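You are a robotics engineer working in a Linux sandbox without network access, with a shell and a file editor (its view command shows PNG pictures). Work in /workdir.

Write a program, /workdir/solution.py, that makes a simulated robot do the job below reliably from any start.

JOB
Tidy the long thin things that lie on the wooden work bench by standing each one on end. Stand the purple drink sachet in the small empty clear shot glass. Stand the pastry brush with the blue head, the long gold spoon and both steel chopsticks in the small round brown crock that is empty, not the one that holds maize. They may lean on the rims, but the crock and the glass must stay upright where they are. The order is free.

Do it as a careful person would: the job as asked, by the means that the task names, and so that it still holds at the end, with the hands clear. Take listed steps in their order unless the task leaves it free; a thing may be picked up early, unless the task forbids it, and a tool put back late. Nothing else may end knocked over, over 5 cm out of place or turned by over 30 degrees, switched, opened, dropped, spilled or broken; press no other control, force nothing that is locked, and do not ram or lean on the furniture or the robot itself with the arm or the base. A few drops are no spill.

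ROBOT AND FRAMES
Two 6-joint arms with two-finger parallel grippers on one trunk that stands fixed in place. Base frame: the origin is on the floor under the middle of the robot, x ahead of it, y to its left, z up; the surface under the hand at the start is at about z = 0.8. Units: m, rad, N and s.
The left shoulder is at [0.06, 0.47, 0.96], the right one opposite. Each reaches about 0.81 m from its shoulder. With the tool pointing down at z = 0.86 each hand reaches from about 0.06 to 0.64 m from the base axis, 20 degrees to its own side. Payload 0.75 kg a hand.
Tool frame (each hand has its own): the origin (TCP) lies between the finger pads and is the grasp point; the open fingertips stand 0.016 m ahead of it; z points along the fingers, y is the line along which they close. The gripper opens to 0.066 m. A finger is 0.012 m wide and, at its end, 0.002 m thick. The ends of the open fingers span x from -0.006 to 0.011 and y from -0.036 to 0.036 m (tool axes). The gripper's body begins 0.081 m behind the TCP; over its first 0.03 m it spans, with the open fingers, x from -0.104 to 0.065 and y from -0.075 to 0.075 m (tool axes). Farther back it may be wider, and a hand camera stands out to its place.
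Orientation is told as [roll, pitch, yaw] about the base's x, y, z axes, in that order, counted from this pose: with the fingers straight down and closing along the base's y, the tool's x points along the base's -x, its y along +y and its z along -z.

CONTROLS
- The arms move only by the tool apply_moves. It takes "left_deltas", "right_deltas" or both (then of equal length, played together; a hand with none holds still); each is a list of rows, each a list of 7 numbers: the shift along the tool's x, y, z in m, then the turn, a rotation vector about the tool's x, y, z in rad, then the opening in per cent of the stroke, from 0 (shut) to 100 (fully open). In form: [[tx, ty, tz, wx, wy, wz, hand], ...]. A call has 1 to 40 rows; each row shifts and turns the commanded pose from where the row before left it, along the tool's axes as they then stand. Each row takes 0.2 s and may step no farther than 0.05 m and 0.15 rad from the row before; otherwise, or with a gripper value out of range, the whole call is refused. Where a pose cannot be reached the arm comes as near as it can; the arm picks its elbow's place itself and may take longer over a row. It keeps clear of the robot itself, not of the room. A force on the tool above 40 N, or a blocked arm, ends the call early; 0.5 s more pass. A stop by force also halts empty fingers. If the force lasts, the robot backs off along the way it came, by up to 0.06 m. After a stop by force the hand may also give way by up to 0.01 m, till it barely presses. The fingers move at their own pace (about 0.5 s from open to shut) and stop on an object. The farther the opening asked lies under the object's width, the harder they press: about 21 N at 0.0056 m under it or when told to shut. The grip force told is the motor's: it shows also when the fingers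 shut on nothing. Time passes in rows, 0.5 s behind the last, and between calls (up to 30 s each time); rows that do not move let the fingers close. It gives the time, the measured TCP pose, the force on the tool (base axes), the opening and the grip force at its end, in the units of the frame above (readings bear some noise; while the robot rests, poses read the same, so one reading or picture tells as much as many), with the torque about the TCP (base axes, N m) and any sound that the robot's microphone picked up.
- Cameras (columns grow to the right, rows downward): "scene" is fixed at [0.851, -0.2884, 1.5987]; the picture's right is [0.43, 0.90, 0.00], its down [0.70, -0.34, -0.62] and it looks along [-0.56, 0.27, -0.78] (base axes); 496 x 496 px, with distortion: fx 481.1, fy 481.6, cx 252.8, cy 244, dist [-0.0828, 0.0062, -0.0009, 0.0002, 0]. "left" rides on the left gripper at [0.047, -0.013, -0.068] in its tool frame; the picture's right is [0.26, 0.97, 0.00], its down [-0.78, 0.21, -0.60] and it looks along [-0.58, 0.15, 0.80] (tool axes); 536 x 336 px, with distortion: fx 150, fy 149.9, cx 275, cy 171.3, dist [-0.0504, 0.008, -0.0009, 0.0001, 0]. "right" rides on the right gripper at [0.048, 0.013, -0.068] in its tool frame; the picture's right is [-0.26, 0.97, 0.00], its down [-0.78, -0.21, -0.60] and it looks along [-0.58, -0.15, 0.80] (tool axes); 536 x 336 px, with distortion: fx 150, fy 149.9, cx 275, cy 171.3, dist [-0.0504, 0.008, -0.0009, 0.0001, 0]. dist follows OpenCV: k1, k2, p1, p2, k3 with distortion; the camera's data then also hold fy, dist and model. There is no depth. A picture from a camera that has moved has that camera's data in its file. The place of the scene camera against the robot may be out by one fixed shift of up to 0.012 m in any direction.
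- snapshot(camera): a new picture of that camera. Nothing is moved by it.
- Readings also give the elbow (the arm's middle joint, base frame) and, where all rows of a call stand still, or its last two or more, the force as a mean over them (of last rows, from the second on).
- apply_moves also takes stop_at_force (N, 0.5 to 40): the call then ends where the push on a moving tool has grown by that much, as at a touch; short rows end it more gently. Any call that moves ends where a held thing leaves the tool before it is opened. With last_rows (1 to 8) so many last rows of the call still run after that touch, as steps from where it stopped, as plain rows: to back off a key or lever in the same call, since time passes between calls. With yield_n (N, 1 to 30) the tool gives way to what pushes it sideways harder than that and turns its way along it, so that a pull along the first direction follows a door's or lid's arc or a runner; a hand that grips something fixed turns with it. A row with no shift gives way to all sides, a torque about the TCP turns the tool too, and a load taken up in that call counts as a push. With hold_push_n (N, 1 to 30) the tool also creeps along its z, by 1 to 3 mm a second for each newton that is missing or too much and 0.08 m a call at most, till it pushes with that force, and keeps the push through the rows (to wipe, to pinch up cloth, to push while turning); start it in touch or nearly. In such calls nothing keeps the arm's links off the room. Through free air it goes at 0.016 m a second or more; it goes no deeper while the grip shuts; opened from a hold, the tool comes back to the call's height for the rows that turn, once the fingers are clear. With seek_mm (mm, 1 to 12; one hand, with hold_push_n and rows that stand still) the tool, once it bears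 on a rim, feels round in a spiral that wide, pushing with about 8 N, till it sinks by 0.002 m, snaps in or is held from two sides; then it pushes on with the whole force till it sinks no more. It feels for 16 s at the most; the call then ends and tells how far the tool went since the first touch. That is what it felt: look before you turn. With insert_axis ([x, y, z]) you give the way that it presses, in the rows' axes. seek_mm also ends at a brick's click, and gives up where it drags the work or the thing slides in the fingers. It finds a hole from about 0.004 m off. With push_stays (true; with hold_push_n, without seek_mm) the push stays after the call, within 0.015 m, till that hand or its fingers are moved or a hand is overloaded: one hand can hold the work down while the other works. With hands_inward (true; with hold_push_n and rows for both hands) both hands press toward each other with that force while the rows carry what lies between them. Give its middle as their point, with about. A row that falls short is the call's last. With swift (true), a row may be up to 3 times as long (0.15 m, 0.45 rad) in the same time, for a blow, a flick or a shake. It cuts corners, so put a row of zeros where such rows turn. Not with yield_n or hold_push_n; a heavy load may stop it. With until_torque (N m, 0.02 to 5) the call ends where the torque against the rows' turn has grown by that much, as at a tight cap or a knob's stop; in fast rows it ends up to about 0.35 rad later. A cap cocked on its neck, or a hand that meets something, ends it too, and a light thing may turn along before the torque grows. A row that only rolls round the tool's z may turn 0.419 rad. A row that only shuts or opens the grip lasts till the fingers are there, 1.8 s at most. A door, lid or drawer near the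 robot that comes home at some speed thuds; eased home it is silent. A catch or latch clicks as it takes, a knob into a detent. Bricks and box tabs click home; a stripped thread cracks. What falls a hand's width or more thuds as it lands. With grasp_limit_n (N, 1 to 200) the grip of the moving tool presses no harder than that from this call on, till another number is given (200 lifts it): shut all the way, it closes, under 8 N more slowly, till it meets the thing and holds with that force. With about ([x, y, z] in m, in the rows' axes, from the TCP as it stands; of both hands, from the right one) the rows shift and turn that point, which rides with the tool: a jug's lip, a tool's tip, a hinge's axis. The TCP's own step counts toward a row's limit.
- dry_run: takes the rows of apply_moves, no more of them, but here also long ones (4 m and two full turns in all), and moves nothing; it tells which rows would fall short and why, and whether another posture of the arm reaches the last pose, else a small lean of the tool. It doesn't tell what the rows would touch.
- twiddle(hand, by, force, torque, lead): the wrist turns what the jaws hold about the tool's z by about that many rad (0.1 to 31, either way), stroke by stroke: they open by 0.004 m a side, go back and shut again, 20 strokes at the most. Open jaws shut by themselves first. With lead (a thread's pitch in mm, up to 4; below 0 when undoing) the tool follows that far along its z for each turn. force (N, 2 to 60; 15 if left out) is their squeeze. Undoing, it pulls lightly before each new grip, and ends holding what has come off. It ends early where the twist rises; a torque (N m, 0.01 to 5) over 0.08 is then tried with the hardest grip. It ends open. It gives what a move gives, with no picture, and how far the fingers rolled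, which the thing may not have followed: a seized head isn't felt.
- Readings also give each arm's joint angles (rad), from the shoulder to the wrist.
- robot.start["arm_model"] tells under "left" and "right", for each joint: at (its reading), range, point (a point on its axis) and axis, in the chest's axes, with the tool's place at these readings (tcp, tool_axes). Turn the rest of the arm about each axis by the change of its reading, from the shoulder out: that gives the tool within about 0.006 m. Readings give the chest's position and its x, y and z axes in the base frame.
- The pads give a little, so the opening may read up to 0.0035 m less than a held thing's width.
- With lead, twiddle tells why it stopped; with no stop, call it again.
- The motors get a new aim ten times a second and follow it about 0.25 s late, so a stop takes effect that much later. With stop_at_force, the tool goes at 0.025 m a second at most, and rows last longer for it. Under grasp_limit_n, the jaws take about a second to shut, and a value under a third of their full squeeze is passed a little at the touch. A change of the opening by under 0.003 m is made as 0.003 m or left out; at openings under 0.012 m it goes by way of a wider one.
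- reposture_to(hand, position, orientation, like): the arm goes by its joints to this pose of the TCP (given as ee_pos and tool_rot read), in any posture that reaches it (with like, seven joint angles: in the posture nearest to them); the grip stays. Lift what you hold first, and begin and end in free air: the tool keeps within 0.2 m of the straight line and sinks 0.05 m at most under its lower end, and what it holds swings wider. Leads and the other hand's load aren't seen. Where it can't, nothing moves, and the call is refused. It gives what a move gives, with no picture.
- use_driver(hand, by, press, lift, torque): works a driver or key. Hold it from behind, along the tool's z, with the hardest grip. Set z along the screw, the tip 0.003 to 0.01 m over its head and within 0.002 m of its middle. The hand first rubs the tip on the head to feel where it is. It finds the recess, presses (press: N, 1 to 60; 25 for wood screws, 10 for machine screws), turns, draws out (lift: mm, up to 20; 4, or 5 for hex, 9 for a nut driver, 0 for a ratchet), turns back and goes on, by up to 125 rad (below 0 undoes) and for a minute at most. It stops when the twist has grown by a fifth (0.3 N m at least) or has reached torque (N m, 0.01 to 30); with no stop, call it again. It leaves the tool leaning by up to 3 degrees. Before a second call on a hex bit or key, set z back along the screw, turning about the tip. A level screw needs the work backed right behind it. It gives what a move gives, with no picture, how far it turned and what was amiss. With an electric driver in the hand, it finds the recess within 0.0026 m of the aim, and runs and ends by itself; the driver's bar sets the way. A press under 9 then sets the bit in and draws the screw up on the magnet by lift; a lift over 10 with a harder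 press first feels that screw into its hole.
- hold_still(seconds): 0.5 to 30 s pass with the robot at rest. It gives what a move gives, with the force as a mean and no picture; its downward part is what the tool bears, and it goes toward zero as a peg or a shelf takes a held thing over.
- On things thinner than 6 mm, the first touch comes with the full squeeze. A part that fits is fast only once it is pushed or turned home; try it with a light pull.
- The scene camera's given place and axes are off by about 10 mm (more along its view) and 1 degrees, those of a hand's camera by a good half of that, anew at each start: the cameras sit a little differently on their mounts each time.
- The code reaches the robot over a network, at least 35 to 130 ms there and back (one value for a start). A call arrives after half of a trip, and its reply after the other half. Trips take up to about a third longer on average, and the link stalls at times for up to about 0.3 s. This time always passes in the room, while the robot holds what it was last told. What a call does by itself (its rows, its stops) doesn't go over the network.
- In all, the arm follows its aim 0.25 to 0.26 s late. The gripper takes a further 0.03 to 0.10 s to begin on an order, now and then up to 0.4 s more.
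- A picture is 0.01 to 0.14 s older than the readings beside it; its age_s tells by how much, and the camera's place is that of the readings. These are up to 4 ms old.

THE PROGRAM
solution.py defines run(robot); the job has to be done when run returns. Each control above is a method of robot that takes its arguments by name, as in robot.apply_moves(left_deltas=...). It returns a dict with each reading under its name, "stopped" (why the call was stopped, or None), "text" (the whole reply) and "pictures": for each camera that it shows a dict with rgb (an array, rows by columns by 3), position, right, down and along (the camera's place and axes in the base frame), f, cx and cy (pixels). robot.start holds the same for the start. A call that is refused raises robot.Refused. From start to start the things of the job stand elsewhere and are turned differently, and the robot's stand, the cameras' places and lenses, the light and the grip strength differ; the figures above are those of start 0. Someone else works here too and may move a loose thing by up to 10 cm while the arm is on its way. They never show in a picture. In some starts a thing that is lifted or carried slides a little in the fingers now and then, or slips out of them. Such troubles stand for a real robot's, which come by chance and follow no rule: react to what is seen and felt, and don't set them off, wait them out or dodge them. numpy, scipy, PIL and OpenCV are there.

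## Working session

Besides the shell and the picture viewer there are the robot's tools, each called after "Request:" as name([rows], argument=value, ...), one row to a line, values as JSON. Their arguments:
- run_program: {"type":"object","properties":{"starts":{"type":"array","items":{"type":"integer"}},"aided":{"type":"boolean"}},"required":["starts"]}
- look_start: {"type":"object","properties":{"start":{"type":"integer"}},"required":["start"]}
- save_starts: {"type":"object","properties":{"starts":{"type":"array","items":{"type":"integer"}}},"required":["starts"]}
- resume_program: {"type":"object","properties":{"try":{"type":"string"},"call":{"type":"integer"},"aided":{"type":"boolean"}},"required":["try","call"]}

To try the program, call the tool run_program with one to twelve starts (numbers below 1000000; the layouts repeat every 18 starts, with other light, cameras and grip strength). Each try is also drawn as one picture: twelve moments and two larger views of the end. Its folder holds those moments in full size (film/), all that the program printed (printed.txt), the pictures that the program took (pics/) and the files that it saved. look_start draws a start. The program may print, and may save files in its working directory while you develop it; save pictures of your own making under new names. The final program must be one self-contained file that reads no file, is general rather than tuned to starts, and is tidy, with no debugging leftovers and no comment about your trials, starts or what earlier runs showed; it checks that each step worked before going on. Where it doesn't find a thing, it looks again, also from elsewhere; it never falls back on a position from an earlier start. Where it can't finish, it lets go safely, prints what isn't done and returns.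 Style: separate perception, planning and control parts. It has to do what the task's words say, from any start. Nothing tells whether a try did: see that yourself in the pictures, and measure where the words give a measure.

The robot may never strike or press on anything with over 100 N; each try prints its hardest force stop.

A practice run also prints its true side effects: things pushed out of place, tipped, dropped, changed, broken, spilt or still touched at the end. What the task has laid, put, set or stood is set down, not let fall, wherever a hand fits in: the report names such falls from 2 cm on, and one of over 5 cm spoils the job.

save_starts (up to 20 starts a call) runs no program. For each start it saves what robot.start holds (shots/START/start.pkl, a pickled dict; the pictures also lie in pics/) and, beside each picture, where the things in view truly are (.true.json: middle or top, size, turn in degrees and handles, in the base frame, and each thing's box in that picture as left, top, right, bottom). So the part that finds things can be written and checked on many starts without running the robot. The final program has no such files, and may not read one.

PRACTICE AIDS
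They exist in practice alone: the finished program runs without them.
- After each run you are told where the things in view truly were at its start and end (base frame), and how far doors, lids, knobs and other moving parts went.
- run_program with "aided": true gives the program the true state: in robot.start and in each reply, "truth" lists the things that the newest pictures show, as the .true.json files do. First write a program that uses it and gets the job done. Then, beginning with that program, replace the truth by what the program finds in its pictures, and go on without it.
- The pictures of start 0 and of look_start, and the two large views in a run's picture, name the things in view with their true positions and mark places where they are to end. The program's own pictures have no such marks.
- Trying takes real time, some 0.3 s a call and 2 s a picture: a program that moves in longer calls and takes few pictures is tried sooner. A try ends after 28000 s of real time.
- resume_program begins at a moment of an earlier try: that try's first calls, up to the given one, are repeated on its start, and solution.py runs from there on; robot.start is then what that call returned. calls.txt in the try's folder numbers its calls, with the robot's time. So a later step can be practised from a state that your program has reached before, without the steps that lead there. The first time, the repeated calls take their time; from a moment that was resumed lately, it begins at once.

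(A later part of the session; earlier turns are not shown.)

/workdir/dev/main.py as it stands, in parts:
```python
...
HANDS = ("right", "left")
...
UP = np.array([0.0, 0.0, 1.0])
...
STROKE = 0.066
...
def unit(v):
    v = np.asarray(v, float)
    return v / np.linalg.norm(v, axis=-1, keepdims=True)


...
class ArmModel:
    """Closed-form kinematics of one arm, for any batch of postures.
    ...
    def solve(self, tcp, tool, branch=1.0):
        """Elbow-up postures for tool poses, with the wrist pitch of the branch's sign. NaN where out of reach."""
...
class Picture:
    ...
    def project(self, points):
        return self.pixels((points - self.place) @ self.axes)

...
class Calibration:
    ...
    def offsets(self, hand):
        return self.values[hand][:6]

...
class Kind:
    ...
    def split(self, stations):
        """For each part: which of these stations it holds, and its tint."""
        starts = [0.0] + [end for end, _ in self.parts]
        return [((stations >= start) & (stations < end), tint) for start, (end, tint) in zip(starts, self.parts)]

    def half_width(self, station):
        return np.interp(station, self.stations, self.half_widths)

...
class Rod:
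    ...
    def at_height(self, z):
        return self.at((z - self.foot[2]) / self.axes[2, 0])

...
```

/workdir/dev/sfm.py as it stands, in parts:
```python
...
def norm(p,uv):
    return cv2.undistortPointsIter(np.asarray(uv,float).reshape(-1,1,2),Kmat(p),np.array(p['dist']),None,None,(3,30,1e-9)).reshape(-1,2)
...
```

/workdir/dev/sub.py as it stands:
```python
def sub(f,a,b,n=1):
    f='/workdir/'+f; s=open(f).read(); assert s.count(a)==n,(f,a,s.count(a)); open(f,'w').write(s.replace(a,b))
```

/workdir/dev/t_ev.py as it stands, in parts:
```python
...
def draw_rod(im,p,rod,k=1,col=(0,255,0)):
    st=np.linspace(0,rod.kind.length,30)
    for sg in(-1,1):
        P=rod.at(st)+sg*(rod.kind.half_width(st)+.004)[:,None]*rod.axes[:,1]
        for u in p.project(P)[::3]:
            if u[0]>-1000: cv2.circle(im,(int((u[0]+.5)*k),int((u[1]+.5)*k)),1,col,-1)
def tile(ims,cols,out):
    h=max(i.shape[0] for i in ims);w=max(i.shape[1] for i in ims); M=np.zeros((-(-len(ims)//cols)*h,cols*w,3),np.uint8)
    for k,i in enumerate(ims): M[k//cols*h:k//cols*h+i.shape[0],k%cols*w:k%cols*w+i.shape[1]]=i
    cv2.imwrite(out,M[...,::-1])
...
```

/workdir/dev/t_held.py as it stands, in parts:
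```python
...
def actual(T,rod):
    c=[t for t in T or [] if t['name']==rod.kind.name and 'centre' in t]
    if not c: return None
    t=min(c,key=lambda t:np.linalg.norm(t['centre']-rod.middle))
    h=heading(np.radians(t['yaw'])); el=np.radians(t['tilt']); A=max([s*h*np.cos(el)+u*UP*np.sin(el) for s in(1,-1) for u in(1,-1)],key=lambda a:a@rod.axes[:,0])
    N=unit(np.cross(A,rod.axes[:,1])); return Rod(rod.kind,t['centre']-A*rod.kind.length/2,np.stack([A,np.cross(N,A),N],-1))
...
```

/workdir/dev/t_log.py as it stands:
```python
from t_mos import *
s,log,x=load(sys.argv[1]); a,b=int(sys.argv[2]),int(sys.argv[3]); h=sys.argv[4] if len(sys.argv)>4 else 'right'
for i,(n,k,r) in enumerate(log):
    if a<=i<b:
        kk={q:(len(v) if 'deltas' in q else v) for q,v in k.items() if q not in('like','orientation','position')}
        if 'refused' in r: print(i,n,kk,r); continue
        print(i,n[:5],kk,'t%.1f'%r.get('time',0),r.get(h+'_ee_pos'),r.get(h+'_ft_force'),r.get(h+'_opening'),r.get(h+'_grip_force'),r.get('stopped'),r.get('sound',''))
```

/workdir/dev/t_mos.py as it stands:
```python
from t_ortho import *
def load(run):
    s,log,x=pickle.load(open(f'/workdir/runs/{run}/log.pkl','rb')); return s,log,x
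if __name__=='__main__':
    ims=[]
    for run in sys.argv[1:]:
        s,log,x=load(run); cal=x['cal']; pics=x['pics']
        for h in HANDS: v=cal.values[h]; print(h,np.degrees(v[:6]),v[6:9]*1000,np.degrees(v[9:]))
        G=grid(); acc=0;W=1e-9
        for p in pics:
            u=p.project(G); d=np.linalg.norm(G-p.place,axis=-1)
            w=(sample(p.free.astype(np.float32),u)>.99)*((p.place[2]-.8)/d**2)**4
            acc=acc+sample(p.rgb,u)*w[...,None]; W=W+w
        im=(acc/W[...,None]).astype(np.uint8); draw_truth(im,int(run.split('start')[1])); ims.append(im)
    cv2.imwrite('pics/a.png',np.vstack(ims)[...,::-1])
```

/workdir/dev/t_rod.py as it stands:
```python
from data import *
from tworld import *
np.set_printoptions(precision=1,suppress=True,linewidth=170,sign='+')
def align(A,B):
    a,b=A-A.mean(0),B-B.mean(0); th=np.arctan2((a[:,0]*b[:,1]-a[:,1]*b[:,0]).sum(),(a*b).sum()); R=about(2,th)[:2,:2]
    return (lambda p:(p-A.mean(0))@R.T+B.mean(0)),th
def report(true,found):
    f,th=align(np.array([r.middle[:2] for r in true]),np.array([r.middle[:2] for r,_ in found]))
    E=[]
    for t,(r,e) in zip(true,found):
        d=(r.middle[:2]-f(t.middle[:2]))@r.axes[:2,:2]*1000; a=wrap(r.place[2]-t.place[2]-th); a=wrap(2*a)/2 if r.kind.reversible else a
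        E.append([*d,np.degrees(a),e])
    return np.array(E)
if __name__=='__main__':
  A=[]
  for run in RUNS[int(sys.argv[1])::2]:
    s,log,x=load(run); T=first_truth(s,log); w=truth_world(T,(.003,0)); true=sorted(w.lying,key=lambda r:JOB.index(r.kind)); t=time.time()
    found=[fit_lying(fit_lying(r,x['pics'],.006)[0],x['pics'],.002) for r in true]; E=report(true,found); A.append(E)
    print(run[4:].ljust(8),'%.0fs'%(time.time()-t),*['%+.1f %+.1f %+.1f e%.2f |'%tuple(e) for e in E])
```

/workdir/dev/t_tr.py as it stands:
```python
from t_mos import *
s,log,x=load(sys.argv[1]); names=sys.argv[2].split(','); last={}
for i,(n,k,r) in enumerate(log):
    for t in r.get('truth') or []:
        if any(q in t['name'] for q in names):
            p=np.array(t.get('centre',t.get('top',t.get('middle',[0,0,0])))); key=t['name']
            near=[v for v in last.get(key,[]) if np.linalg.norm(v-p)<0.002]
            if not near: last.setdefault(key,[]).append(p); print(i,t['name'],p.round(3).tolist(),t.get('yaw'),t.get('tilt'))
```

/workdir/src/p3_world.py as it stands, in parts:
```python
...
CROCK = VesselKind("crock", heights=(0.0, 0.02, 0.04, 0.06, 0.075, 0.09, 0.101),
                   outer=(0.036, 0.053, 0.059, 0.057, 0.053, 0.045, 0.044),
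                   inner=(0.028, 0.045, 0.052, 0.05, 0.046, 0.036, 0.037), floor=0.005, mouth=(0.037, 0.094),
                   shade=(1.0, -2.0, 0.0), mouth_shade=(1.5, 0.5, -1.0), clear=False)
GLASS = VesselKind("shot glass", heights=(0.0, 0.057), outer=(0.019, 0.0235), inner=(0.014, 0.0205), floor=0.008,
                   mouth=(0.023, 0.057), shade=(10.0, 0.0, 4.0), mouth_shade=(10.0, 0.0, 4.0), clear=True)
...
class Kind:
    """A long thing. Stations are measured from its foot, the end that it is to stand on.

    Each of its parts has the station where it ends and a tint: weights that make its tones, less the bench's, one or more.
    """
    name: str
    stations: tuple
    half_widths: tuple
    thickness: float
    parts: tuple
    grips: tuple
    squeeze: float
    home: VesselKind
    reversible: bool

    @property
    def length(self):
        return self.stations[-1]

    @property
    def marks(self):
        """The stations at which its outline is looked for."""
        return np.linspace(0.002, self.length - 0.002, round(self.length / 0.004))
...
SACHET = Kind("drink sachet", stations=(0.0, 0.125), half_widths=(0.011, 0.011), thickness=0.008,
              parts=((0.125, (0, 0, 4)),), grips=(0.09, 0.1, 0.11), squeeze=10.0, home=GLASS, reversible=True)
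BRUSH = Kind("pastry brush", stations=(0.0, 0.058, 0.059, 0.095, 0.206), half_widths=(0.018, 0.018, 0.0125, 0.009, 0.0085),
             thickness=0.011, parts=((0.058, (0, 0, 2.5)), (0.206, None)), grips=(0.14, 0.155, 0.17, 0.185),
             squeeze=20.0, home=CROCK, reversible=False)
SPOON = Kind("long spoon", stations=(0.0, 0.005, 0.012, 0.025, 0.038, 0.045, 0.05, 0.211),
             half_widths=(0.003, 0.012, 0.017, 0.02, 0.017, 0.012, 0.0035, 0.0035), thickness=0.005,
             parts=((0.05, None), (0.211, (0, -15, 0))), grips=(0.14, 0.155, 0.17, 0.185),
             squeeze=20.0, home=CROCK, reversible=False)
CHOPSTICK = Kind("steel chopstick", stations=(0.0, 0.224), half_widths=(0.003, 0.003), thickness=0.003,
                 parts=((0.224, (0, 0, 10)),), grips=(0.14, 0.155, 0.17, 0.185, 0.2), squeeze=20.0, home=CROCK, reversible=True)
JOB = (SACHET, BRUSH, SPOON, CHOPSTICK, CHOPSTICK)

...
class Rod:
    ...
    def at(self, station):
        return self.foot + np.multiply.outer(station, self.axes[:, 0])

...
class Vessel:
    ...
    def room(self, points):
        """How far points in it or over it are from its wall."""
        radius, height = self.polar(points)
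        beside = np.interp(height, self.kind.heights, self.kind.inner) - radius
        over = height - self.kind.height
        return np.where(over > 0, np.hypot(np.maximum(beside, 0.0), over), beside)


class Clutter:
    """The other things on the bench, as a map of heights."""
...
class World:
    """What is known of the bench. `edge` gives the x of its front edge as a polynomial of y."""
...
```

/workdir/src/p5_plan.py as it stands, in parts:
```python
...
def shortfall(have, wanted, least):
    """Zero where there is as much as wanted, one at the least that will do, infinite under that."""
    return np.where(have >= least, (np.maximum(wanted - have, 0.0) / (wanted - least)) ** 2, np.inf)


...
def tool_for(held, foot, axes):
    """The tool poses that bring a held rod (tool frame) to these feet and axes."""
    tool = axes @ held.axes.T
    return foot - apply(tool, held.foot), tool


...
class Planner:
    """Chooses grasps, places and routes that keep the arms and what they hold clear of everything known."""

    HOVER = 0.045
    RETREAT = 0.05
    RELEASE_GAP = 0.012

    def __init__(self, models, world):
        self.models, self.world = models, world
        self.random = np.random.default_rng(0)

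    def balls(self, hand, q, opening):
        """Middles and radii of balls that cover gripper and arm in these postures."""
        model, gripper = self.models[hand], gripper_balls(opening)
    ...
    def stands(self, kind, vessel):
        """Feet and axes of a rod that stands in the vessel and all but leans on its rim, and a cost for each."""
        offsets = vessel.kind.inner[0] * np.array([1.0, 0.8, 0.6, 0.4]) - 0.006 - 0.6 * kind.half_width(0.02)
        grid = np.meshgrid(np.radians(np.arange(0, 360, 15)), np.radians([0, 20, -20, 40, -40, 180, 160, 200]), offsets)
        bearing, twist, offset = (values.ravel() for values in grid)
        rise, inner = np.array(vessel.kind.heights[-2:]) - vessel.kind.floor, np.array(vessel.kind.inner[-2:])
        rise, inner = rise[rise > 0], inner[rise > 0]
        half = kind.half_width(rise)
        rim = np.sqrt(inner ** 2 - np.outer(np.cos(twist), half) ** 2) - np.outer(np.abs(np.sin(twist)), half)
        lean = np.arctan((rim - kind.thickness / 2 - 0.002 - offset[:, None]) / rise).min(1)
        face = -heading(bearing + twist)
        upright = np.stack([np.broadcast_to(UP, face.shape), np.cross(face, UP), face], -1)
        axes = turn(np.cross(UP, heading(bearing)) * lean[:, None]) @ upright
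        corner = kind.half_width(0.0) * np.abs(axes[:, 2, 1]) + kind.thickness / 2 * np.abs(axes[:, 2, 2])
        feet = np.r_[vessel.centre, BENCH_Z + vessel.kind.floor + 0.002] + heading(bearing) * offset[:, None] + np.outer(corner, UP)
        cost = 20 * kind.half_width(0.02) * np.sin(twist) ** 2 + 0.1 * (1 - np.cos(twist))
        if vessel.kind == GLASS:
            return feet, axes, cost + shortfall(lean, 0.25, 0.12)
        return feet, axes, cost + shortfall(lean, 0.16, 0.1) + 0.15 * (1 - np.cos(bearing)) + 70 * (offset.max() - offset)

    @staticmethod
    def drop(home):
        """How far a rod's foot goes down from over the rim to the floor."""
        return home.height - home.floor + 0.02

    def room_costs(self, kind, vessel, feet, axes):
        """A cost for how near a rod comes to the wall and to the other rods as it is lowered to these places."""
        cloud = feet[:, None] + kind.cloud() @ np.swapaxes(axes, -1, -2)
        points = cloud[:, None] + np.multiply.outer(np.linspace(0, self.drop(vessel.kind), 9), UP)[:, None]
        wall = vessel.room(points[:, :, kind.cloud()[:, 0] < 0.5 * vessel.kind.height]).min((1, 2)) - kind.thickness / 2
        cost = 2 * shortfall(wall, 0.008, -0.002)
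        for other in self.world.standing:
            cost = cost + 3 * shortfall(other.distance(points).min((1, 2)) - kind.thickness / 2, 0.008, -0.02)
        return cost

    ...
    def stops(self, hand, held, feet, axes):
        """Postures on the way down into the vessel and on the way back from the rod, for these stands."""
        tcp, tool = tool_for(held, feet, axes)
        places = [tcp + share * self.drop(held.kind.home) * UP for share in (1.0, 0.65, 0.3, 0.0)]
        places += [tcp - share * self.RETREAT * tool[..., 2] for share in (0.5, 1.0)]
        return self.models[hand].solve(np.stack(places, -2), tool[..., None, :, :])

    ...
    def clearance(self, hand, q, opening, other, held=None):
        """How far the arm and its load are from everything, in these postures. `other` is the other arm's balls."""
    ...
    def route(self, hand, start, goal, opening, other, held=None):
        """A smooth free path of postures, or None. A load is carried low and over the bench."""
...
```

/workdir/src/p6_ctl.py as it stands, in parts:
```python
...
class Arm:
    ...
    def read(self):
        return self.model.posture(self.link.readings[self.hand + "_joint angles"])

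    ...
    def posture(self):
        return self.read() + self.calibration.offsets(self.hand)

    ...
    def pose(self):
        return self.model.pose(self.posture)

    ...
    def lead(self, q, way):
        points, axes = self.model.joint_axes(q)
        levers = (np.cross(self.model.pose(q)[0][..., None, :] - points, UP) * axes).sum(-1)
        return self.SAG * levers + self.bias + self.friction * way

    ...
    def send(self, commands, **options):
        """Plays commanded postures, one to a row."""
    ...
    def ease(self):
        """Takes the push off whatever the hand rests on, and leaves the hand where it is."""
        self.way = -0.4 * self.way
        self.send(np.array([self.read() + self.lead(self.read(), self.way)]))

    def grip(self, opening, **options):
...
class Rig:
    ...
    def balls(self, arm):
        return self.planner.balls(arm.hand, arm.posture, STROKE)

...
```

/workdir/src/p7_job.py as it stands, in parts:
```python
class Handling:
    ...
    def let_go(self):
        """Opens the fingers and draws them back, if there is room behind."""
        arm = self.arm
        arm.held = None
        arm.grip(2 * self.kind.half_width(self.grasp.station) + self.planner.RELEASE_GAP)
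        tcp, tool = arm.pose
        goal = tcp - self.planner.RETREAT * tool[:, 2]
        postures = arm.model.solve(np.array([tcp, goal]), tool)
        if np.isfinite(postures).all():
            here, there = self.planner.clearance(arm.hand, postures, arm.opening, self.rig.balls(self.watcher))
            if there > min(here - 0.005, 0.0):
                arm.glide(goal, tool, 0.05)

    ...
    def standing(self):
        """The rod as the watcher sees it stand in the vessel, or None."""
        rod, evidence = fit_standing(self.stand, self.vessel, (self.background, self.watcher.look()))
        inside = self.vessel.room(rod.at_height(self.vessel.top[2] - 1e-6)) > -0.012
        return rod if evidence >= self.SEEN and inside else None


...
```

View /workdir/runs/011_start201/film.png

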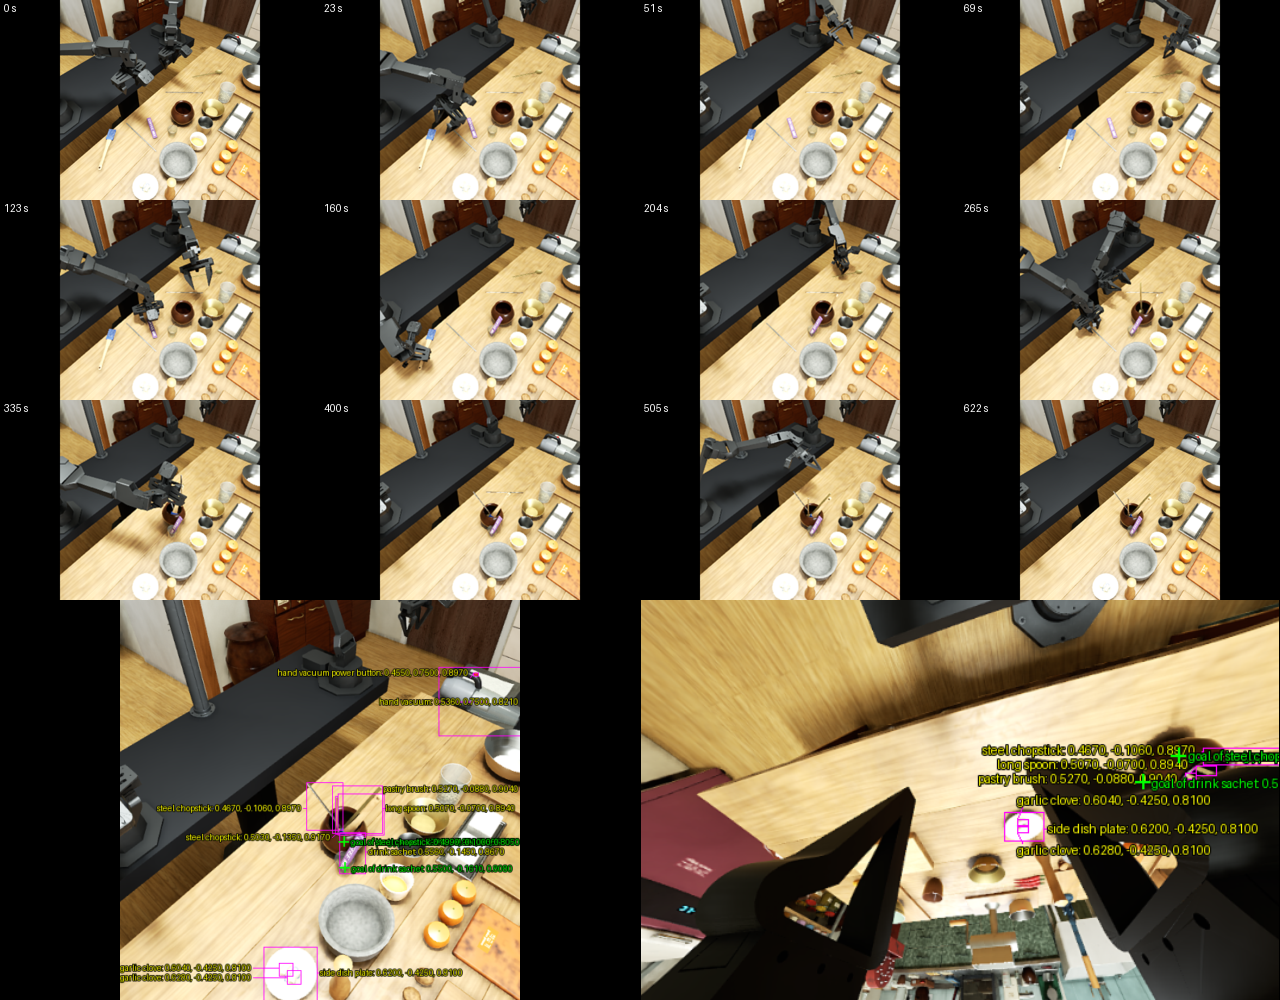

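```bash
cd /workdir/dev; cat > t_rel.py <<'E'
from t_held import *
import glob,os
def tr(log,i):
    while not log[i][2].get('truth'): i-=1
    return log[i][2]['truth']
def desc(t,c):
    a=t.axes[:,0]; f=t.foot; rim=t.at_height(0.8+0.094)
    return 'lean %2.0f foot r%3.0f z%3.0f rim r%3.0f brg %4.0f'%(np.degrees(np.arccos(a[2])),1000*(f[:2]-c)@unit(a[:2]),1000*(f[2]-.8),1000*np.linalg.norm(rim[:2]-c),np.degrees(np.arctan2(a[1],a[0])))
name=sys.argv[1]
for run in sys.argv[2:]:
  for d in sorted(glob.glob('/workdir/runs/%s*'%run)):
    s,log,x=load(os.path.basename(d)); c=None
    for e in x['ev']:
        if e[0]=='plan': g=e[3]
        if e[0]=='standing' and name in e[4].kind.name:
            (new,evd),old,v,pics=e[3:]; n=e[1]
            k=max(i for i in range(n) if log[i][0]=='apply_moves' and 0.002<log[i][2][g.hand+'_opening']<2*old.kind.half_width(g.station)+0.002 and log[i][2][g.hand+'_grip_force']>5)
            cs=[t for i in range(k) for t in log[i][2].get('truth') or [] if t['name'] in('small crock',)]
            c=np.array(cs[-1]['centre'][:2])
            ts=[actual(tr(log,i),old) for i in (k,k+2,n-1)]
            if not all(ts): continue
            tw=np.degrees(np.arccos(-unit(old.axes[:2,2])@unit(old.axes[:2,0])))
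            print(os.path.basename(d)[-3:],g.hand[0],'tw%3.0f'%tw,'|',desc(ts[0],c),'|',desc(ts[1],c),'|',desc(ts[2],c),'| fit %.0f'%np.degrees(np.arccos(new.axes[2,0])))
E
python t_rel.py chop 009 010 011 2>&1 | tail -40; echo; python t_rel.py spoon 011;  echo; python t_rel.py brush 011
```

```text
/workdir/dev/t_rel.py:22: RuntimeWarning: invalid value encountered in arccos
  tw=np.degrees(np.arccos(-unit(old.axes[:2,2])@unit(old.axes[:2,0])))
202 l twnan | lean  8 foot r 21 z 13 rim r 33 brg  -74 | lean 14 foot r 13 z  5 rim r 35 brg  -78 | lean 14 foot r 13 z  5 rim r 35 brg  -78 | fit 13
202 r twnan | lean  7 foot r 22 z 17 rim r 33 brg -115 | lean 16 foot r 10 z  5 rim r 36 brg -110 | lean 16 foot r 10 z  5 rim r 36 brg -110 | fit 17
203 l twnan | lean  7 foot r 23 z 11 rim r 33 brg  169 | lean 12 foot r 17 z  5 rim r 36 brg  169 | lean 12 foot r 17 z  5 rim r 36 brg  169 | fit 11
203 r tw160 | lean  6 foot r 22 z 12 rim r 31 brg -169 | lean  7 foot r 22 z  5 rim r 33 brg -164 | lean  7 foot r 22 z  5 rim r 33 brg -164 | fit 6
206 r tw  0 | lean  8 foot r 17 z  5 rim r 29 brg   16 | lean 36 foot r-31 z  6 rim r 32 brg    9 | lean 36 foot r-31 z  6 rim r 32 brg    9 | fit 30
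206 l twnan | lean  9 foot r 20 z 17 rim r 32 brg  164 | lean 35 foot r-32 z  6 rim r 30 brg  172 | lean 35 foot r-32 z  6 rim r 30 brg  172 | fit 29
201 r tw180 | lean  8 foot r 20 z  8 rim r 32 brg -102 | lean 35 foot r-32 z  5 rim r 31 brg  -98 | lean 43 foot r-29 z 15 rim r 44 brg -101 | fit 3
201 r tw180 | lean  3 foot r 29 z  7 rim r 34 brg  -92 | lean  3 foot r 29 z  5 rim r 34 brg  -88 | lean  3 foot r 29 z  5 rim r 34 brg  -88 | fit 7
204 r tw180 | lean  8 foot r 19 z  5 rim r 32 brg  -82 | lean 21 foot r  1 z  5 rim r 35 brg  -84 | lean 21 foot r  1 z  5 rim r 35 brg  -84 | fit 21
204 l tw180 | lean  8 foot r 20 z  6 rim r 33 brg  101 | lean  8 foot r 21 z  5 rim r 34 brg  102 | lean  8 foot r 21 z  5 rim r 34 brg  102 | fit 9
205 l tw180 | lean  8 foot r 20 z  7 rim r 33 brg -177 | lean 36 foot r-32 z  6 rim r 32 brg  180 | lean 36 foot r-32 z  6 rim r 32 brg  180 | fit 43
205 r tw180 | lean  8 foot r 17 z  6 rim r 30 brg -158 | lean 11 foot r 16 z  5 rim r 34 brg -163 | lean 11 foot r 16 z  5 rim r 34 brg -163 | fit 11
206 l tw180 | lean  8 foot r 21 z  8 rim r 33 brg  149 | lean 10 foot r 18 z  6 rim r 34 brg  148 | lean 10 foot r 18 z  6 rim r 34 brg  148 | fit 10
206 r twnan | lean  8 foot r 19 z  7 rim r 31 brg -148 | lean 35 foot r-32 z  6 rim r 30 brg -160 | lean 43 foot r-28 z 16 rim r 45 brg -155 | fit 8
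207 r tw  0 | lean  9 foot r 17 z  8 rim r 31 brg   16 | lean 11 foot r 16 z  5 rim r 34 brg   16 | lean 11 foot r 16 z  5 rim r 34 brg   16 | fit 12
207 l tw180 | lean  8 foot r 18 z  8 rim r 31 brg  180 | lean 14 foot r 13 z  5 rim r 35 brg  177 | lean 14 foot r 13 z  5 rim r 35 brg  177 | fit 14
208 l tw180 | lean  8 foot r 22 z  7 rim r 34 brg  122 | lean  8 foot r 22 z  5 rim r 34 brg  121 | lean  8 foot r 22 z  5 rim r 34 brg  121 | fit 9
208 r tw180 | lean  7 foot r 21 z  6 rim r 32 brg  -96 | lean  8 foot r 21 z  5 rim r 34 brg  -93 | lean  8 foot r 21 z  5 rim r 34 brg  -93 | fit 9
209 r tw180 | lean  8 foot r 18 z  9 rim r 30 brg  -92 | lean 35 foot r-30 z  6 rim r 32 brg  -83 | lean 35 foot r-30 z  6 rim r 32 brg  -83 | fit 26
209 l tw180 | lean  8 foot r 21 z  9 rim r 32 brg  103 | lean 10 foot r 18 z  6 rim r 33 brg  100 | lean 10 foot r 18 z  6 rim r 33 brg  100 | fit 3
210 l tw180 | lean  8 foot r 18 z  8 rim r 30 brg   91 | lean 23 foot r -4 z  6 rim r 34 brg   90 | lean 23 foot r -4 z  6 rim r 34 brg   90 | fit 5
210 r tw180 | lean  8 foot r 21 z 10 rim r 33 brg -158 | lean 25 foot r -9 z  5 rim r 34 brg -151 | lean 25 foot r -9 z  5 rim r 34 brg -151 | fit 21

201 l tw180 | lean 13 foot r 10 z  8 rim r 30 brg  151 | lean 13 foot r 12 z  5 rim r 33 brg  150 | lean 13 foot r 12 z  5 rim r 33 brg  150 | fit 14
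204 l tw180 | lean 14 foot r  6 z  6 rim r 28 brg  163 | lean 17 foot r  4 z  6 rim r 31 brg  163 | lean 17 foot r  4 z  6 rim r 31 brg  163 | fit 22
205 l tw160 | lean 10 foot r 12 z  9 rim r 27 brg  121 | lean 15 foot r  9 z  6 rim r 32 brg  125 | lean 15 foot r  9 z  6 rim r 32 brg  125 | fit 15
206 l tw180 | lean 11 foot r 13 z 10 rim r 29 brg   73 | lean 12 foot r 13 z  6 rim r 32 brg   71 | lean 12 foot r 13 z  6 rim r 32 brg   71 | fit 12
207 l tw180 | lean 13 foot r  7 z  9 rim r 27 brg   88 | lean 15 foot r 10 z  3 rim r 34 brg   87 | lean 15 foot r 10 z  3 rim r 34 brg   87 | fit 19
208 l tw160 | lean 12 foot r 10 z  9 rim r 28 brg   60 | lean 16 foot r  8 z  6 rim r 34 brg   63 | lean 16 foot r  8 z  6 rim r 34 brg   63 | fit 14
209 l tw180 | lean 12 foot r 10 z  9 rim r 28 brg -178 | lean 15 foot r 10 z  5 rim r 34 brg  177 | lean 15 foot r 10 z  5 rim r 34 brg  177 | fit 9
210 l tw 20 | lean 11 foot r 13 z 10 rim r 29 brg   30 | lean 15 foot r 10 z  4 rim r 34 brg   29 | lean 15 foot r 10 z  4 rim r 34 brg   29 | fit 15

201 r tw  0 | lean  9 foot r 14 z  7 rim r 29 brg   11 | lean 10 foot r 15 z  6 rim r 30 brg   18 | lean 10 foot r 15 z  6 rim r 30 brg   18 | fit 11
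204 r tw  0 | lean 11 foot r  9 z  6 rim r 26 brg   14 | lean 16 foot r  6 z  7 rim r 31 brg   21 | lean 16 foot r  6 z  7 rim r 31 brg   21 | fit 16
205 r tw180 | lean 10 foot r 11 z  7 rim r 27 brg -110 | lean 14 foot r  9 z  7 rim r 31 brg -103 | lean 14 foot r  9 z  7 rim r 31 brg -103 | fit 13
206 r tw160 | lean  5 foot r 22 z  6 rim r 30 brg  -55 | lean  6 foot r 20 z  6 rim r 29 brg  -75 | lean  6 foot r 21 z  6 rim r 30 brg  -78 | fit 7
207 r tw160 | lean  9 foot r  7 z  9 rim r 22 brg  -52 | lean 12 foot r  7 z  7 rim r 26 brg  -67 | lean 18 foot r  2 z  7 rim r 31 brg  -68 | fit 17
208 r tw180 | lean 10 foot r 10 z  9 rim r 25 brg -145 | lean 14 foot r  9 z  7 rim r 31 brg -153 | lean 14 foot r  9 z  7 rim r 31 brg -153 | fit 13
209 r twnan | lean  9 foot r 12 z 13 rim r 25 brg   34 | lean 12 foot r 12 z  6 rim r 31 brg   28 | lean 12 foot r 12 z  6 rim r 31 brg   28 | fit 12
210 r tw160 | lean  7 foot r 12 z  8 rim r 23 brg  -65 | lean  8 foot r 11 z  6 rim r 24 brg  -81 | lean 13 foot r 10 z  6 rim r 31 brg  -97 | fit 14/workdir/dev/t_rel.py:22: RuntimeWarning: invalid value encountered in arccos
  tw=np.degrees(np.arccos(-unit(old.axes[:2,2])@unit(old.axes[:2,0])))
```

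```bash
cd /workdir/dev; rm -f ../pics/a.png; cat > t_st.py <<'E'
from t_held import *
ims=[]
for spec in sys.argv[1:]:
    run,n=spec.split(':'); s,log,x=load(run)
    for e in x['ev']:
        if e[0]=='standing' and abs(e[1]-int(n))<=3:
            (new,evd),old,v,pics=e[3:]; t=actual(e[2],old); p=pics[1]
            c=p.project(old.at(0.14)).astype(int); z=3
            for q in ([h for h in x['ev'] if h[0]=='held' and h[1]<e[1]][-1][-1][1],p):
                im=q.rgb.copy(); 
                if q is p: draw_rod(im,p,new,col=(255,0,0))
                x0=np.clip(c[0]-110,0,536-220); y0=np.clip(c[1]-90,0,336-180)
                ims.append(cv2.resize((255*(im[y0:y0+180,x0:x0+220]/255)**0.6).astype(np.uint8),None,fx=z,fy=z,interpolation=cv2.INTER_CUBIC))
tile(ims,2,'/workdir/pics/a.png')
E
python t_st.py 011_start201:135 011_start206:161; grep -c . ../runs/011_start206/calls.txt; python - <<'E'
from t_mos import *
s,log,x=load('011_start206'); print([(e[0],e[1]) for e in x['ev'] if e[0]=='standing'])
E
```

```text
205
[('standing', 67), ('standing', 93), ('standing', 115), ('standing', 139), ('standing', 163)]
```

View /workdir/pics/a.png

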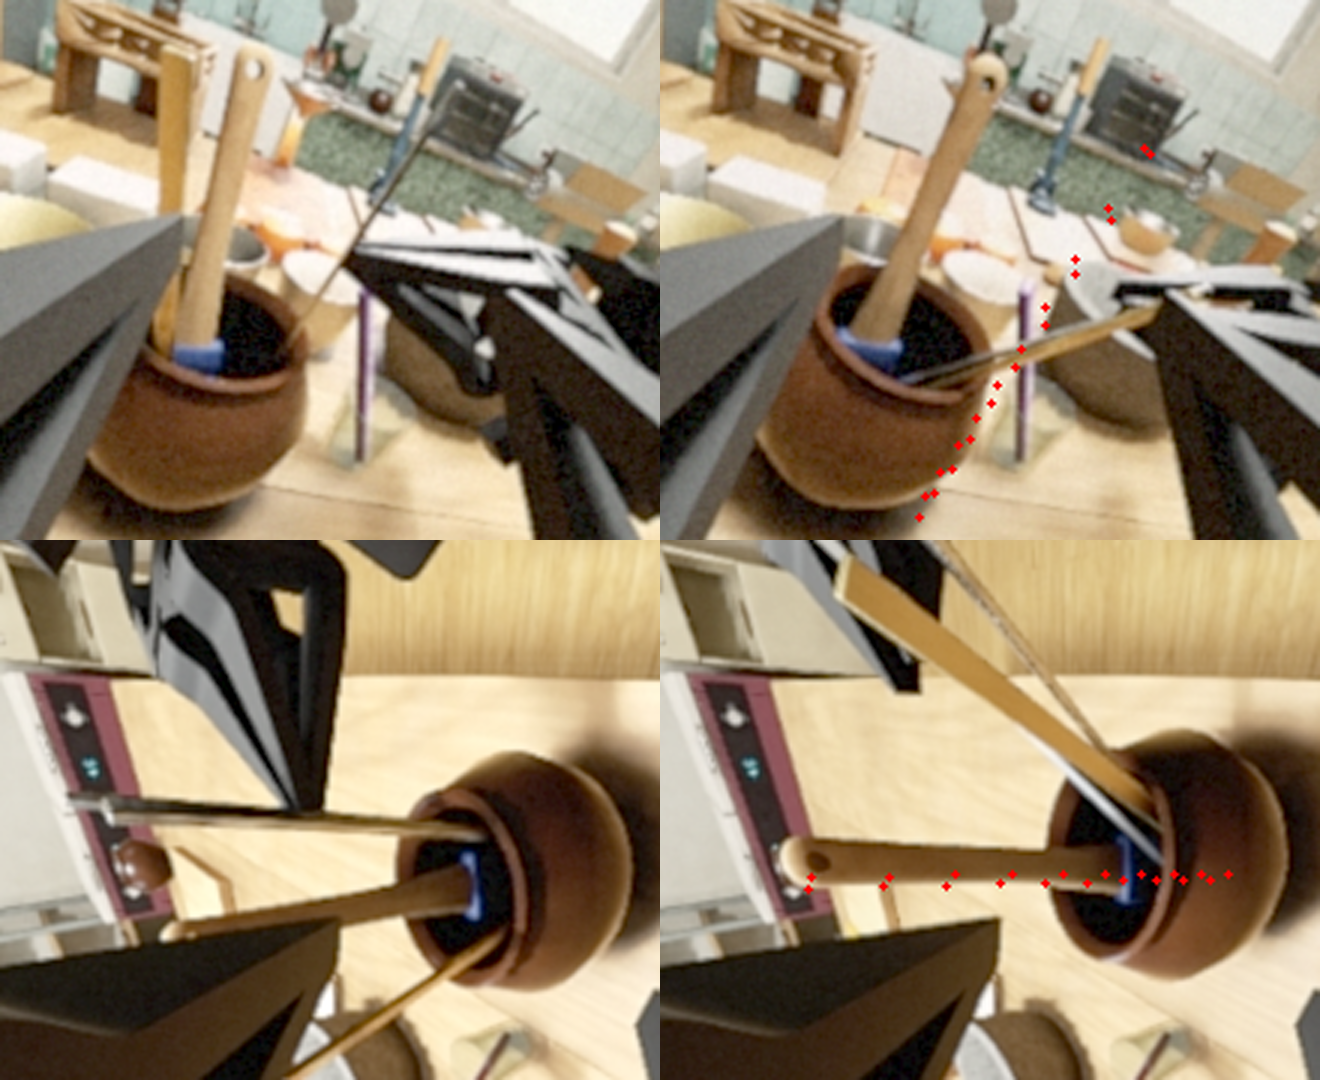

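```bash
cd /workdir/dev; cat > t_ease.py <<'E'
from t_mos import *
import glob,os
rows=[]
for run in sys.argv[1:]:
  for d in sorted(glob.glob('/workdir/runs/%s*'%run)):
    s,log,x=load(os.path.basename(d)); out=[]
    for i,(n,k,r) in enumerate(log):
        if 'grasp_limit_n' in k:
            h='right' if 'right_deltas' in k else 'left'
            z=[log[j][2][h+'_ee_pos'][2]*1000 for j in (i-2,i-1,i)]; f=[log[j][2][h+'_ft_force'][2] for j in (i-2,i-1,i)]
            xy=np.linalg.norm(np.array(r[h+'_ee_pos'][:2])-log[i-2][2][h+'_ee_pos'][:2])*1000
            out.append('%+.1f,%+.1f xy%.1f f%.0f>%.0f g%.0f'%(z[1]-z[0],z[2]-z[0],xy,f[0],f[1],1000*r[h+'_opening']))
    print(os.path.basename(d)[-3:],' | '.join(out))
E
python t_ease.py 010 011; python t_log.py 011_start210 88 100 left | cut -c1-170; python t_tr.py 011_start210 spoon | head
```

```text
201 +0.1,+1.3 xy0.9 f11>-2 g20 | +0.3,+0.5 xy1.0 f12>-5 g16 | +0.4,+0.6 xy0.6 f14>-5 g16 | +0.3,+0.3 xy0.2 f16>-2 g16 | +0.1,+0.1 xy0.1 f10>-0 g16 | +0.0,+0.0 xy1.1 f15>-1 g7 | +0.2,+0.2 xy0.3 f14>-6 g5
202 -0.1,+0.0 xy0.4 f15>-2 g20 | +0.0,+0.2 xy0.1 f15>-6 g16 | +0.1,+0.1 xy0.7 f19>-5 g7 | +0.2,+0.2 xy0.4 f24>-4 g7 | -0.2,+0.2 xy1.7 f15>-1 g5 | +0.0,+0.1 xy0.5 f20>-0 g5
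203 -0.2,-0.3 xy0.8 f11>1 g20 | -0.1,+0.0 xy1.1 f15>-4 g16 | +0.1,+0.3 xy0.6 f15>-0 g7 | +0.0,+0.1 xy0.1 f14>1 g5 | -0.1,-0.1 xy0.7 f13>0 g5
204 +0.4,+1.2 xy1.5 f20>-1 g20 | +0.7,+1.0 xy0.3 f35>-2 g16 | +0.4,+0.5 xy0.3 f29>0 g7 | +0.3,+1.1 xy1.0 f18>-4 g5
205 
206 +0.5,+1.0 xy0.3 f12>-2 g20 | +0.1,+0.2 xy0.4 f13>-2 g20 | +0.0,+0.2 xy1.8 f11>-3 g16 | +0.1,+0.1 xy3.0 f12>1 g7 | +0.3,+1.3 xy1.5 f12>-7 g5 | +0.2,+0.9 xy2.4 f15>-2 g0 | +0.2,+1.6 xy1.4 f17>-1 g0 | +0.1,+2.6 xy1.9 f14>-2 g0 | +0.0,+2.8 xy2.5 f15>-5 g0 | +0.2,+0.7 xy1.8 f15>-2 g5 | +0.1,+0.4 xy0.2 f12>-2 g5
201 +0.1,+0.2 xy0.6 f13>-1 g20 | +0.2,+0.5 xy0.2 f14>-4 g16 | -0.2,-0.1 xy0.2 f12>-0 g7 | +0.3,+0.4 xy0.3 f17>-2 g5 | +0.0,+0.7 xy1.9 f8>-3 g5 | +2.1,+3.5 xy2.7 f8>-4 g0 | +0.1,+0.1 xy0.1 f7>-3 g5
204 +0.3,+0.4 xy0.2 f18>1 g20 | +0.7,+0.8 xy0.4 f33>-3 g16 | +0.4,+0.2 xy1.5 f20>-8 g7 | +0.3,+0.4 xy0.3 f18>-2 g5 | +0.1,+0.2 xy0.1 f8>-0 g5
205 +1.5,+1.6 xy0.9 f10>-2 g20 | +0.1,+0.5 xy2.0 f19>-3 g17 | +0.1,+0.2 xy0.5 f15>-2 g7 | +0.2,+0.3 xy0.3 f18>-8 g5 | +0.2,+0.2 xy0.1 f14>-3 g4
206 +0.2,+0.1 xy1.5 f11>-2 g20 | +0.0,+0.2 xy0.4 f9>-5 g16 | +0.1,+0.4 xy1.4 f10>-0 g7 | +0.2,+0.5 xy0.6 f14>-6 g5 | +0.0,+0.6 xy1.1 f12>-3 g5
207 +0.2,+0.5 xy0.6 f12>-4 g20 | +0.0,+0.2 xy0.2 f12>-2 g16 | +0.0,+0.1 xy0.5 f12>-1 g7 | +0.1,+0.4 xy0.6 f16>-5 g5 | -0.1,-0.1 xy0.1 f9>-1 g5
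208 +0.3,+0.5 xy0.6 f10>-1 g20 | +0.3,+0.2 xy0.6 f11>-3 g16 | +0.2,+0.4 xy0.8 f16>-0 g7 | +0.0,+0.0 xy1.1 f15>-2 g5 | +2.3,+2.2 xy1.8 f10>-2 g4
209 +0.3,+0.5 xy1.3 f17>1 g20 | +0.2,+0.3 xy1.5 f26>-0 g16 | +0.0,+0.0 xy1.0 f14>-2 g7 | +0.3,+0.4 xy0.1 f17>-1 g4 | -0.1,+1.3 xy0.6 f12>-4 g4 | -0.1,-0.1 xy0.7 f8>-4 g4
210 +0.0,+0.0 xy1.5 f15>1 g20 | +0.0,+0.3 xy1.2 f14>-1 g16 | +0.4,+0.8 xy1.0 f19>-3 g0 | +0.2,+0.3 xy0.4 f22>-0 g7 | +0.2,+0.2 xy0.3 f8>-3 g5 | -0.1,+0.7 xy2.3 f14>-3 g5
88 apply {'right_deltas': 26} t199.1 [0.2915, -0.0149, 0.9723] [-4.0, 13.0, -0.6] 0.066 0.1 None 
89 apply {'left_deltas': 13} t202.7 [0.4121, 0.3769, 0.8636] [15.6, -4.0, -2.1] 0.066 0.0 None 
90 apply {'right_deltas': 17} t206.7 [0.4123, 0.3776, 0.8636] [10.9, -2.8, -3.2] 0.066 0.1 None 
91 snaps {'camera': 'left'} t0.0 None None None None None 
92 apply {'left_deltas': 4} t208.3 [0.4141, 0.3786, 0.834] [4.4, -1.4, 7.1] 0.031 0.0 None 
93 apply {'left_deltas': 3} t209.4 [0.415, 0.379, 0.8218] [3.0, -0.2, 6.7] 0.031 0.0 None 
94 apply {'left_deltas': 2} t210.4 [0.4152, 0.3787, 0.8188] [3.2, -1.9, 7.0] 0.031 0.0 None 
95 apply {'left_deltas': 2} t211.4 [0.4154, 0.3788, 0.8185] [4.7, -0.9, 13.0] 0.031 0.4 None 
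96 apply {'left_deltas': 2} t212.4 [0.4155, 0.3789, 0.8183] [2.3, 0.7, 19.3] 0.0312 0.9 None 
97 apply {'left_deltas': 1} t213.2 [0.4153, 0.3788, 0.8187] [3.0, 0.4, -2.8] 0.0312 0.4 None 
98 apply {'left_deltas': 3, 'grasp_limit_n': 20.0} t215.2 [0.4151, 0.378, 0.8191] [5.4, -0.9, -2.6] 0.0 26.2 None 
99 apply {'left_deltas': 3} t216.6 [0.4151, 0.3781, 0.8192] [8.1, -3.2, -3.5] 0.031 0.0 None 
0 long spoon [0.438, 0.361, 0.802] -35.0 1
92 long spoon [0.418, 0.425, 0.802] -34.0 1
117 long spoon [0.416, 0.423, 0.802] -35.0 1
119 long spoon [0.415, 0.422, 0.847] -35.0 1
120 long spoon [0.41, 0.234, 0.967] -172.0 47
121 long spoon [0.448, 0.04, 1.031] -149.0 79
123 long spoon [0.448, 0.039, 1.029] -148.0 79
124 long spoon [0.45, 0.04, 0.983] -148.0 79
125 long spoon [0.451, 0.04, 0.924] -149.0 79
126 long spoon [0.451, 0.041, 0.914] -150.0 79
```

```bash
cd /workdir/dev; python - <<'E'
from sub import sub
f='src/p3_world.py'
sub(f,'''    squeeze: float
    home: VesselKind
''','''    squeeze: float
    home: VesselKind
    lean: float
''')
sub(f,'''    Each of its parts has the station where it ends and a tint: weights that make its tones, less the bench's, one or more.
''','''    Each of its parts has the station where it ends and a tint: weights that make its tones, less the bench's, one or more.
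    It is stood with the given lean; a steel tip skids on the floor unless it stands all but upright.
''')
sub(f,'home=GLASS, reversible=True','home=GLASS, lean=0.26, reversible=True')
sub(f,'''             squeeze=20.0, home=CROCK, reversible=False)
SPOON''','''             squeeze=20.0, home=CROCK, lean=0.16, reversible=False)
SPOON''')
sub(f,'''             squeeze=20.0, home=CROCK, reversible=False)
CHOP''','''             squeeze=20.0, home=CROCK, lean=0.21, reversible=False)
CHOP''')
sub(f,'''grips=(0.14, 0.155, 0.17, 0.185, 0.2), squeeze=20.0, home=CROCK, reversible=True)''','''grips=(0.14, 0.155, 0.17, 0.185, 0.2),
                 squeeze=20.0, home=CROCK, lean=0.078, reversible=True)''')
f='src/p5_plan.py'
sub(f,'''        offsets = vessel.kind.inner[0] * np.array([1.0, 0.8, 0.6, 0.4]) - 0.006 - 0.6 * kind.half_width(0.02)
        grid = np.meshgrid(np.radians(np.arange(0, 360, 15)), np.radians([0, 20, -20, 40, -40, 180, 160, 200]), offsets)
        bearing, twist, offset = (values.ravel() for values in grid)
''','''        grid = np.meshgrid(np.radians(np.arange(0, 360, 15)), np.radians([0, 20, -20, 40, -40, 180, 160, 200]),
                           kind.lean * np.array([1.0, 1.25, 1.5]))
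        bearing, twist, lean = (values.ravel() for values in grid)
''')
sub(f,'''        lean = np.arctan((rim - kind.thickness / 2 - 0.002 - offset[:, None]) / rise).min(1)
''','''        offset = (rim - kind.thickness / 2 - 0.0015 - np.outer(np.tan(lean), rise)).min(1)
''')
sub(f,'''        cost = 20 * kind.half_width(0.02) * np.sin(twist) ** 2 + 0.1 * (1 - np.cos(twist))
        if vessel.kind == GLASS:
            return feet, axes, cost + shortfall(lean, 0.25, 0.12)
        return feet, axes, cost + shortfall(lean, 0.16, 0.1) + 0.15 * (1 - np.cos(bearing)) + 70 * (offset.max() - offset)
''','''        cost = 20 * kind.half_width(0.02) * np.sin(twist) ** 2 + 0.15 * (1 - np.cos(twist)) + 1.5 * (lean / kind.lean - 1)
        return feet, axes, cost + 0.15 * (1 - np.cos(bearing)) * (vessel.kind == CROCK)
''')
sub(f,'''    RETREAT = 0.05
''','')
sub(f,'''    def room_costs(''','''    @staticmethod
    def retreat(tool):
        """The hand's shift off a rod that it has let go: back and up, so that one that leans into the fingers comes free."""
        return 0.065 * UP - 0.045 * tool[..., 2]

    def room_costs(''')
sub(f,'places += [tcp - share * self.RETREAT * tool[..., 2] for share in (0.5, 1.0)]','places += [tcp + share * self.retreat(tool) for share in (0.5, 1.0)]')
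sub('src/p7_job.py','goal = tcp - self.planner.RETREAT * tool[:, 2]','goal = tcp + self.planner.retreat(tool)')
sub('src/p7_job.py','"""Opens the fingers and draws them back, if there is room behind."""','"""Opens the fingers and draws them off, if there is room."""')
sub('src/p6_ctl.py','''        """Takes the push off whatever the hand rests on, and leaves the hand where it is."""
        self.way = -0.4 * self.way
        self.send(np.array([self.read() + self.lead(self.read(), self.way)]))
''','''        """Takes the push off whatever the hand rests on, unless that lifts the hand."""
        pressing, way, height = self.command, self.way, self.pose[0][2]
        self.way = -0.25 * way
        self.send(np.array([self.read() + self.lead(self.read(), self.way)]))
        if self.pose[0][2] > height + 0.001:
            self.way = way
            self.send(np.array([pressing]))
''')
E
cd ..; sh dev/build.sh; cd dev; python t_log.py 011_start209 137 156 left | cut -c1-150; cat > t_route.py <<'E'
from t_held import *
s,log,x=load('011_start209')
np.set_printoptions(precision=3,suppress=True,linewidth=170)
ch=np.array(s["chest position"]), np.array(s["chest axes"]); M={h:ArmModel(s['arm_model'][h],*ch) for h in HANDS}
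W=World(Clutter(x['clutter']),edge=np.array([0,0.27])); P=Planner(M,W)
for e in x['ev']:
    if e[1]>150: break
    if e[0]=='standing': W.standing.append(e[3][0]); W.vessels[e[5].kind]=e[5]
    if e[0]=='plan': g,st=e[3:5]
i=max(i for i in range(137,150) if 'grasp_limit_n' in log[i][1])+2
r=log[i][2]; q={h:M[h].posture(r[h+'_joint angles'])+x['cal'].offsets(h) for h in HANDS}
tcp,tool=tool_for(g.held,st.foot,st.axes); goal=M['left'].solve(tcp+P.drop(CROCK)*UP,tool)
other=P.balls('right',q['right'],STROKE)
print(q['left'],goal,M['right'].pose(q['right'])[0],P.clearance('left',np.array([q['left'],goal]),0.005,other,g.held))
for t in W.standing: print(t.kind.name,t.foot,t.at(t.kind.length))
print(st.foot,st.at(.224))
import time
for k in range(5):
    t=time.time(); p=P.route('left',q['left'],goal,0.005,other,g.held); print(p is not None,time.time()-t)
E
python t_route.py
```

```text
137 apply {'right_deltas': 23} t286.6 [0.3296, 0.0706, 0.9723] [-10.1, 10.4, -0.9] 0.0659 0.1 None 
138 apply {'left_deltas': 12} t289.6 [0.5265, 0.3515, 0.8657] [-19.8, 2.0, 0.1] 0.0659 0.1 None 
139 apply {'right_deltas': 19} t294.5 [0.5269, 0.352, 0.8656] [-19.8, 2.2, -0.2] 0.0659 0.0 None 
140 snaps {'camera': 'left'} t0.0 None None None None None 
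141 apply {'left_deltas': 4} t296.0 [0.5276, 0.349, 0.8325] [4.0, -1.0, 6.2] 0.0317 0.0 None 
142 apply {'left_deltas': 3} t297.2 [0.5269, 0.3489, 0.8215] [4.5, -0.1, 5.8] 0.0317 0.1 None 
143 apply {'left_deltas': 2} t298.8 [0.5272, 0.3488, 0.8194] [4.1, 0.3, 8.6] 0.0295 1.7 None 
144 apply {'left_deltas': 2} t299.8 [0.5272, 0.3488, 0.8195] [-0.5, 1.1, 11.5] 0.0295 2.1 None 
145 apply {'left_deltas': 1} t300.6 [0.5267, 0.3488, 0.8194] [-9.4, 0.0, -3.8] 0.0288 0.3 None 
146 apply {'left_deltas': 3, 'grasp_limit_n': 20.0} t302.6 [0.5275, 0.3493, 0.8208] [-11.6, 1.8, 0.7] 0.0043 26.1 None 
147 snaps {'camera': 'right'} t0.0 None None None None None 
148 apply {'left_deltas': 6} t304.6 [0.5259, 0.3502, 0.8606] [-2.7, -0.7, -9.4] 0.0043 26.5 None 
149 apply {'left_deltas': 3} t307.5 [0.5263, 0.3501, 0.861] [-2.5, -0.2, -10.1] 0.0043 26.0 None 
150 apply {'right_deltas': 18} t312.1 [0.5263, 0.3501, 0.8611] [-2.3, -0.4, -9.2] 0.0043 25.9 None 
151 apply {'left_deltas': 2} t313.6 [0.5267, 0.3506, 0.8628] [20.2, -3.7, -4.4] 0.0043 25.5 None 
152 apply {'left_deltas': 4} t315.0 [0.5278, 0.3503, 0.8333] [4.6, 0.3, 6.3] 0.0043 26.6 None 
153 apply {'left_deltas': 3} t316.2 [0.5271, 0.349, 0.8213] [4.9, -0.4, 6.1] 0.0043 26.2 None 
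154 apply {'left_deltas': 2} t317.2 [0.5272, 0.3487, 0.8196] [1.7, -0.1, 7.6] 0.0043 26.1 None 
155 apply {'left_deltas': 2} t318.2 [0.5277, 0.3487, 0.8195] [6.2, 0.2, 11.6] 0.0043 26.3 None 
[-0.189 -0.806 +1.246 -0.193 +1.13  +1.498] [-0.469 -1.188 +1.78  -1.999 +0.958 -0.857] [+0.293 +0.081 +0.998] [+0.029 +0.016]
drink sachet [+0.568 -0.035 +0.811] [+0.588 +0.006 +0.927]
pastry brush [+0.465 +0.068 +0.808] [+0.501 +0.089 +1.01 ]
long spoon [+0.403 +0.059 +0.808] [+0.437 +0.061 +1.016]
steel chopstick [+0.466 +0.066 +0.807] [+0.431 -0.027 +1.008]
[+0.445 +0.078 +0.807] [+0.437 +0.108 +1.029]
True 1.395127773284912
True 0.47158336639404297
True 0.456143856048584
True 0.45897746086120605
False 1.916879653930664
```

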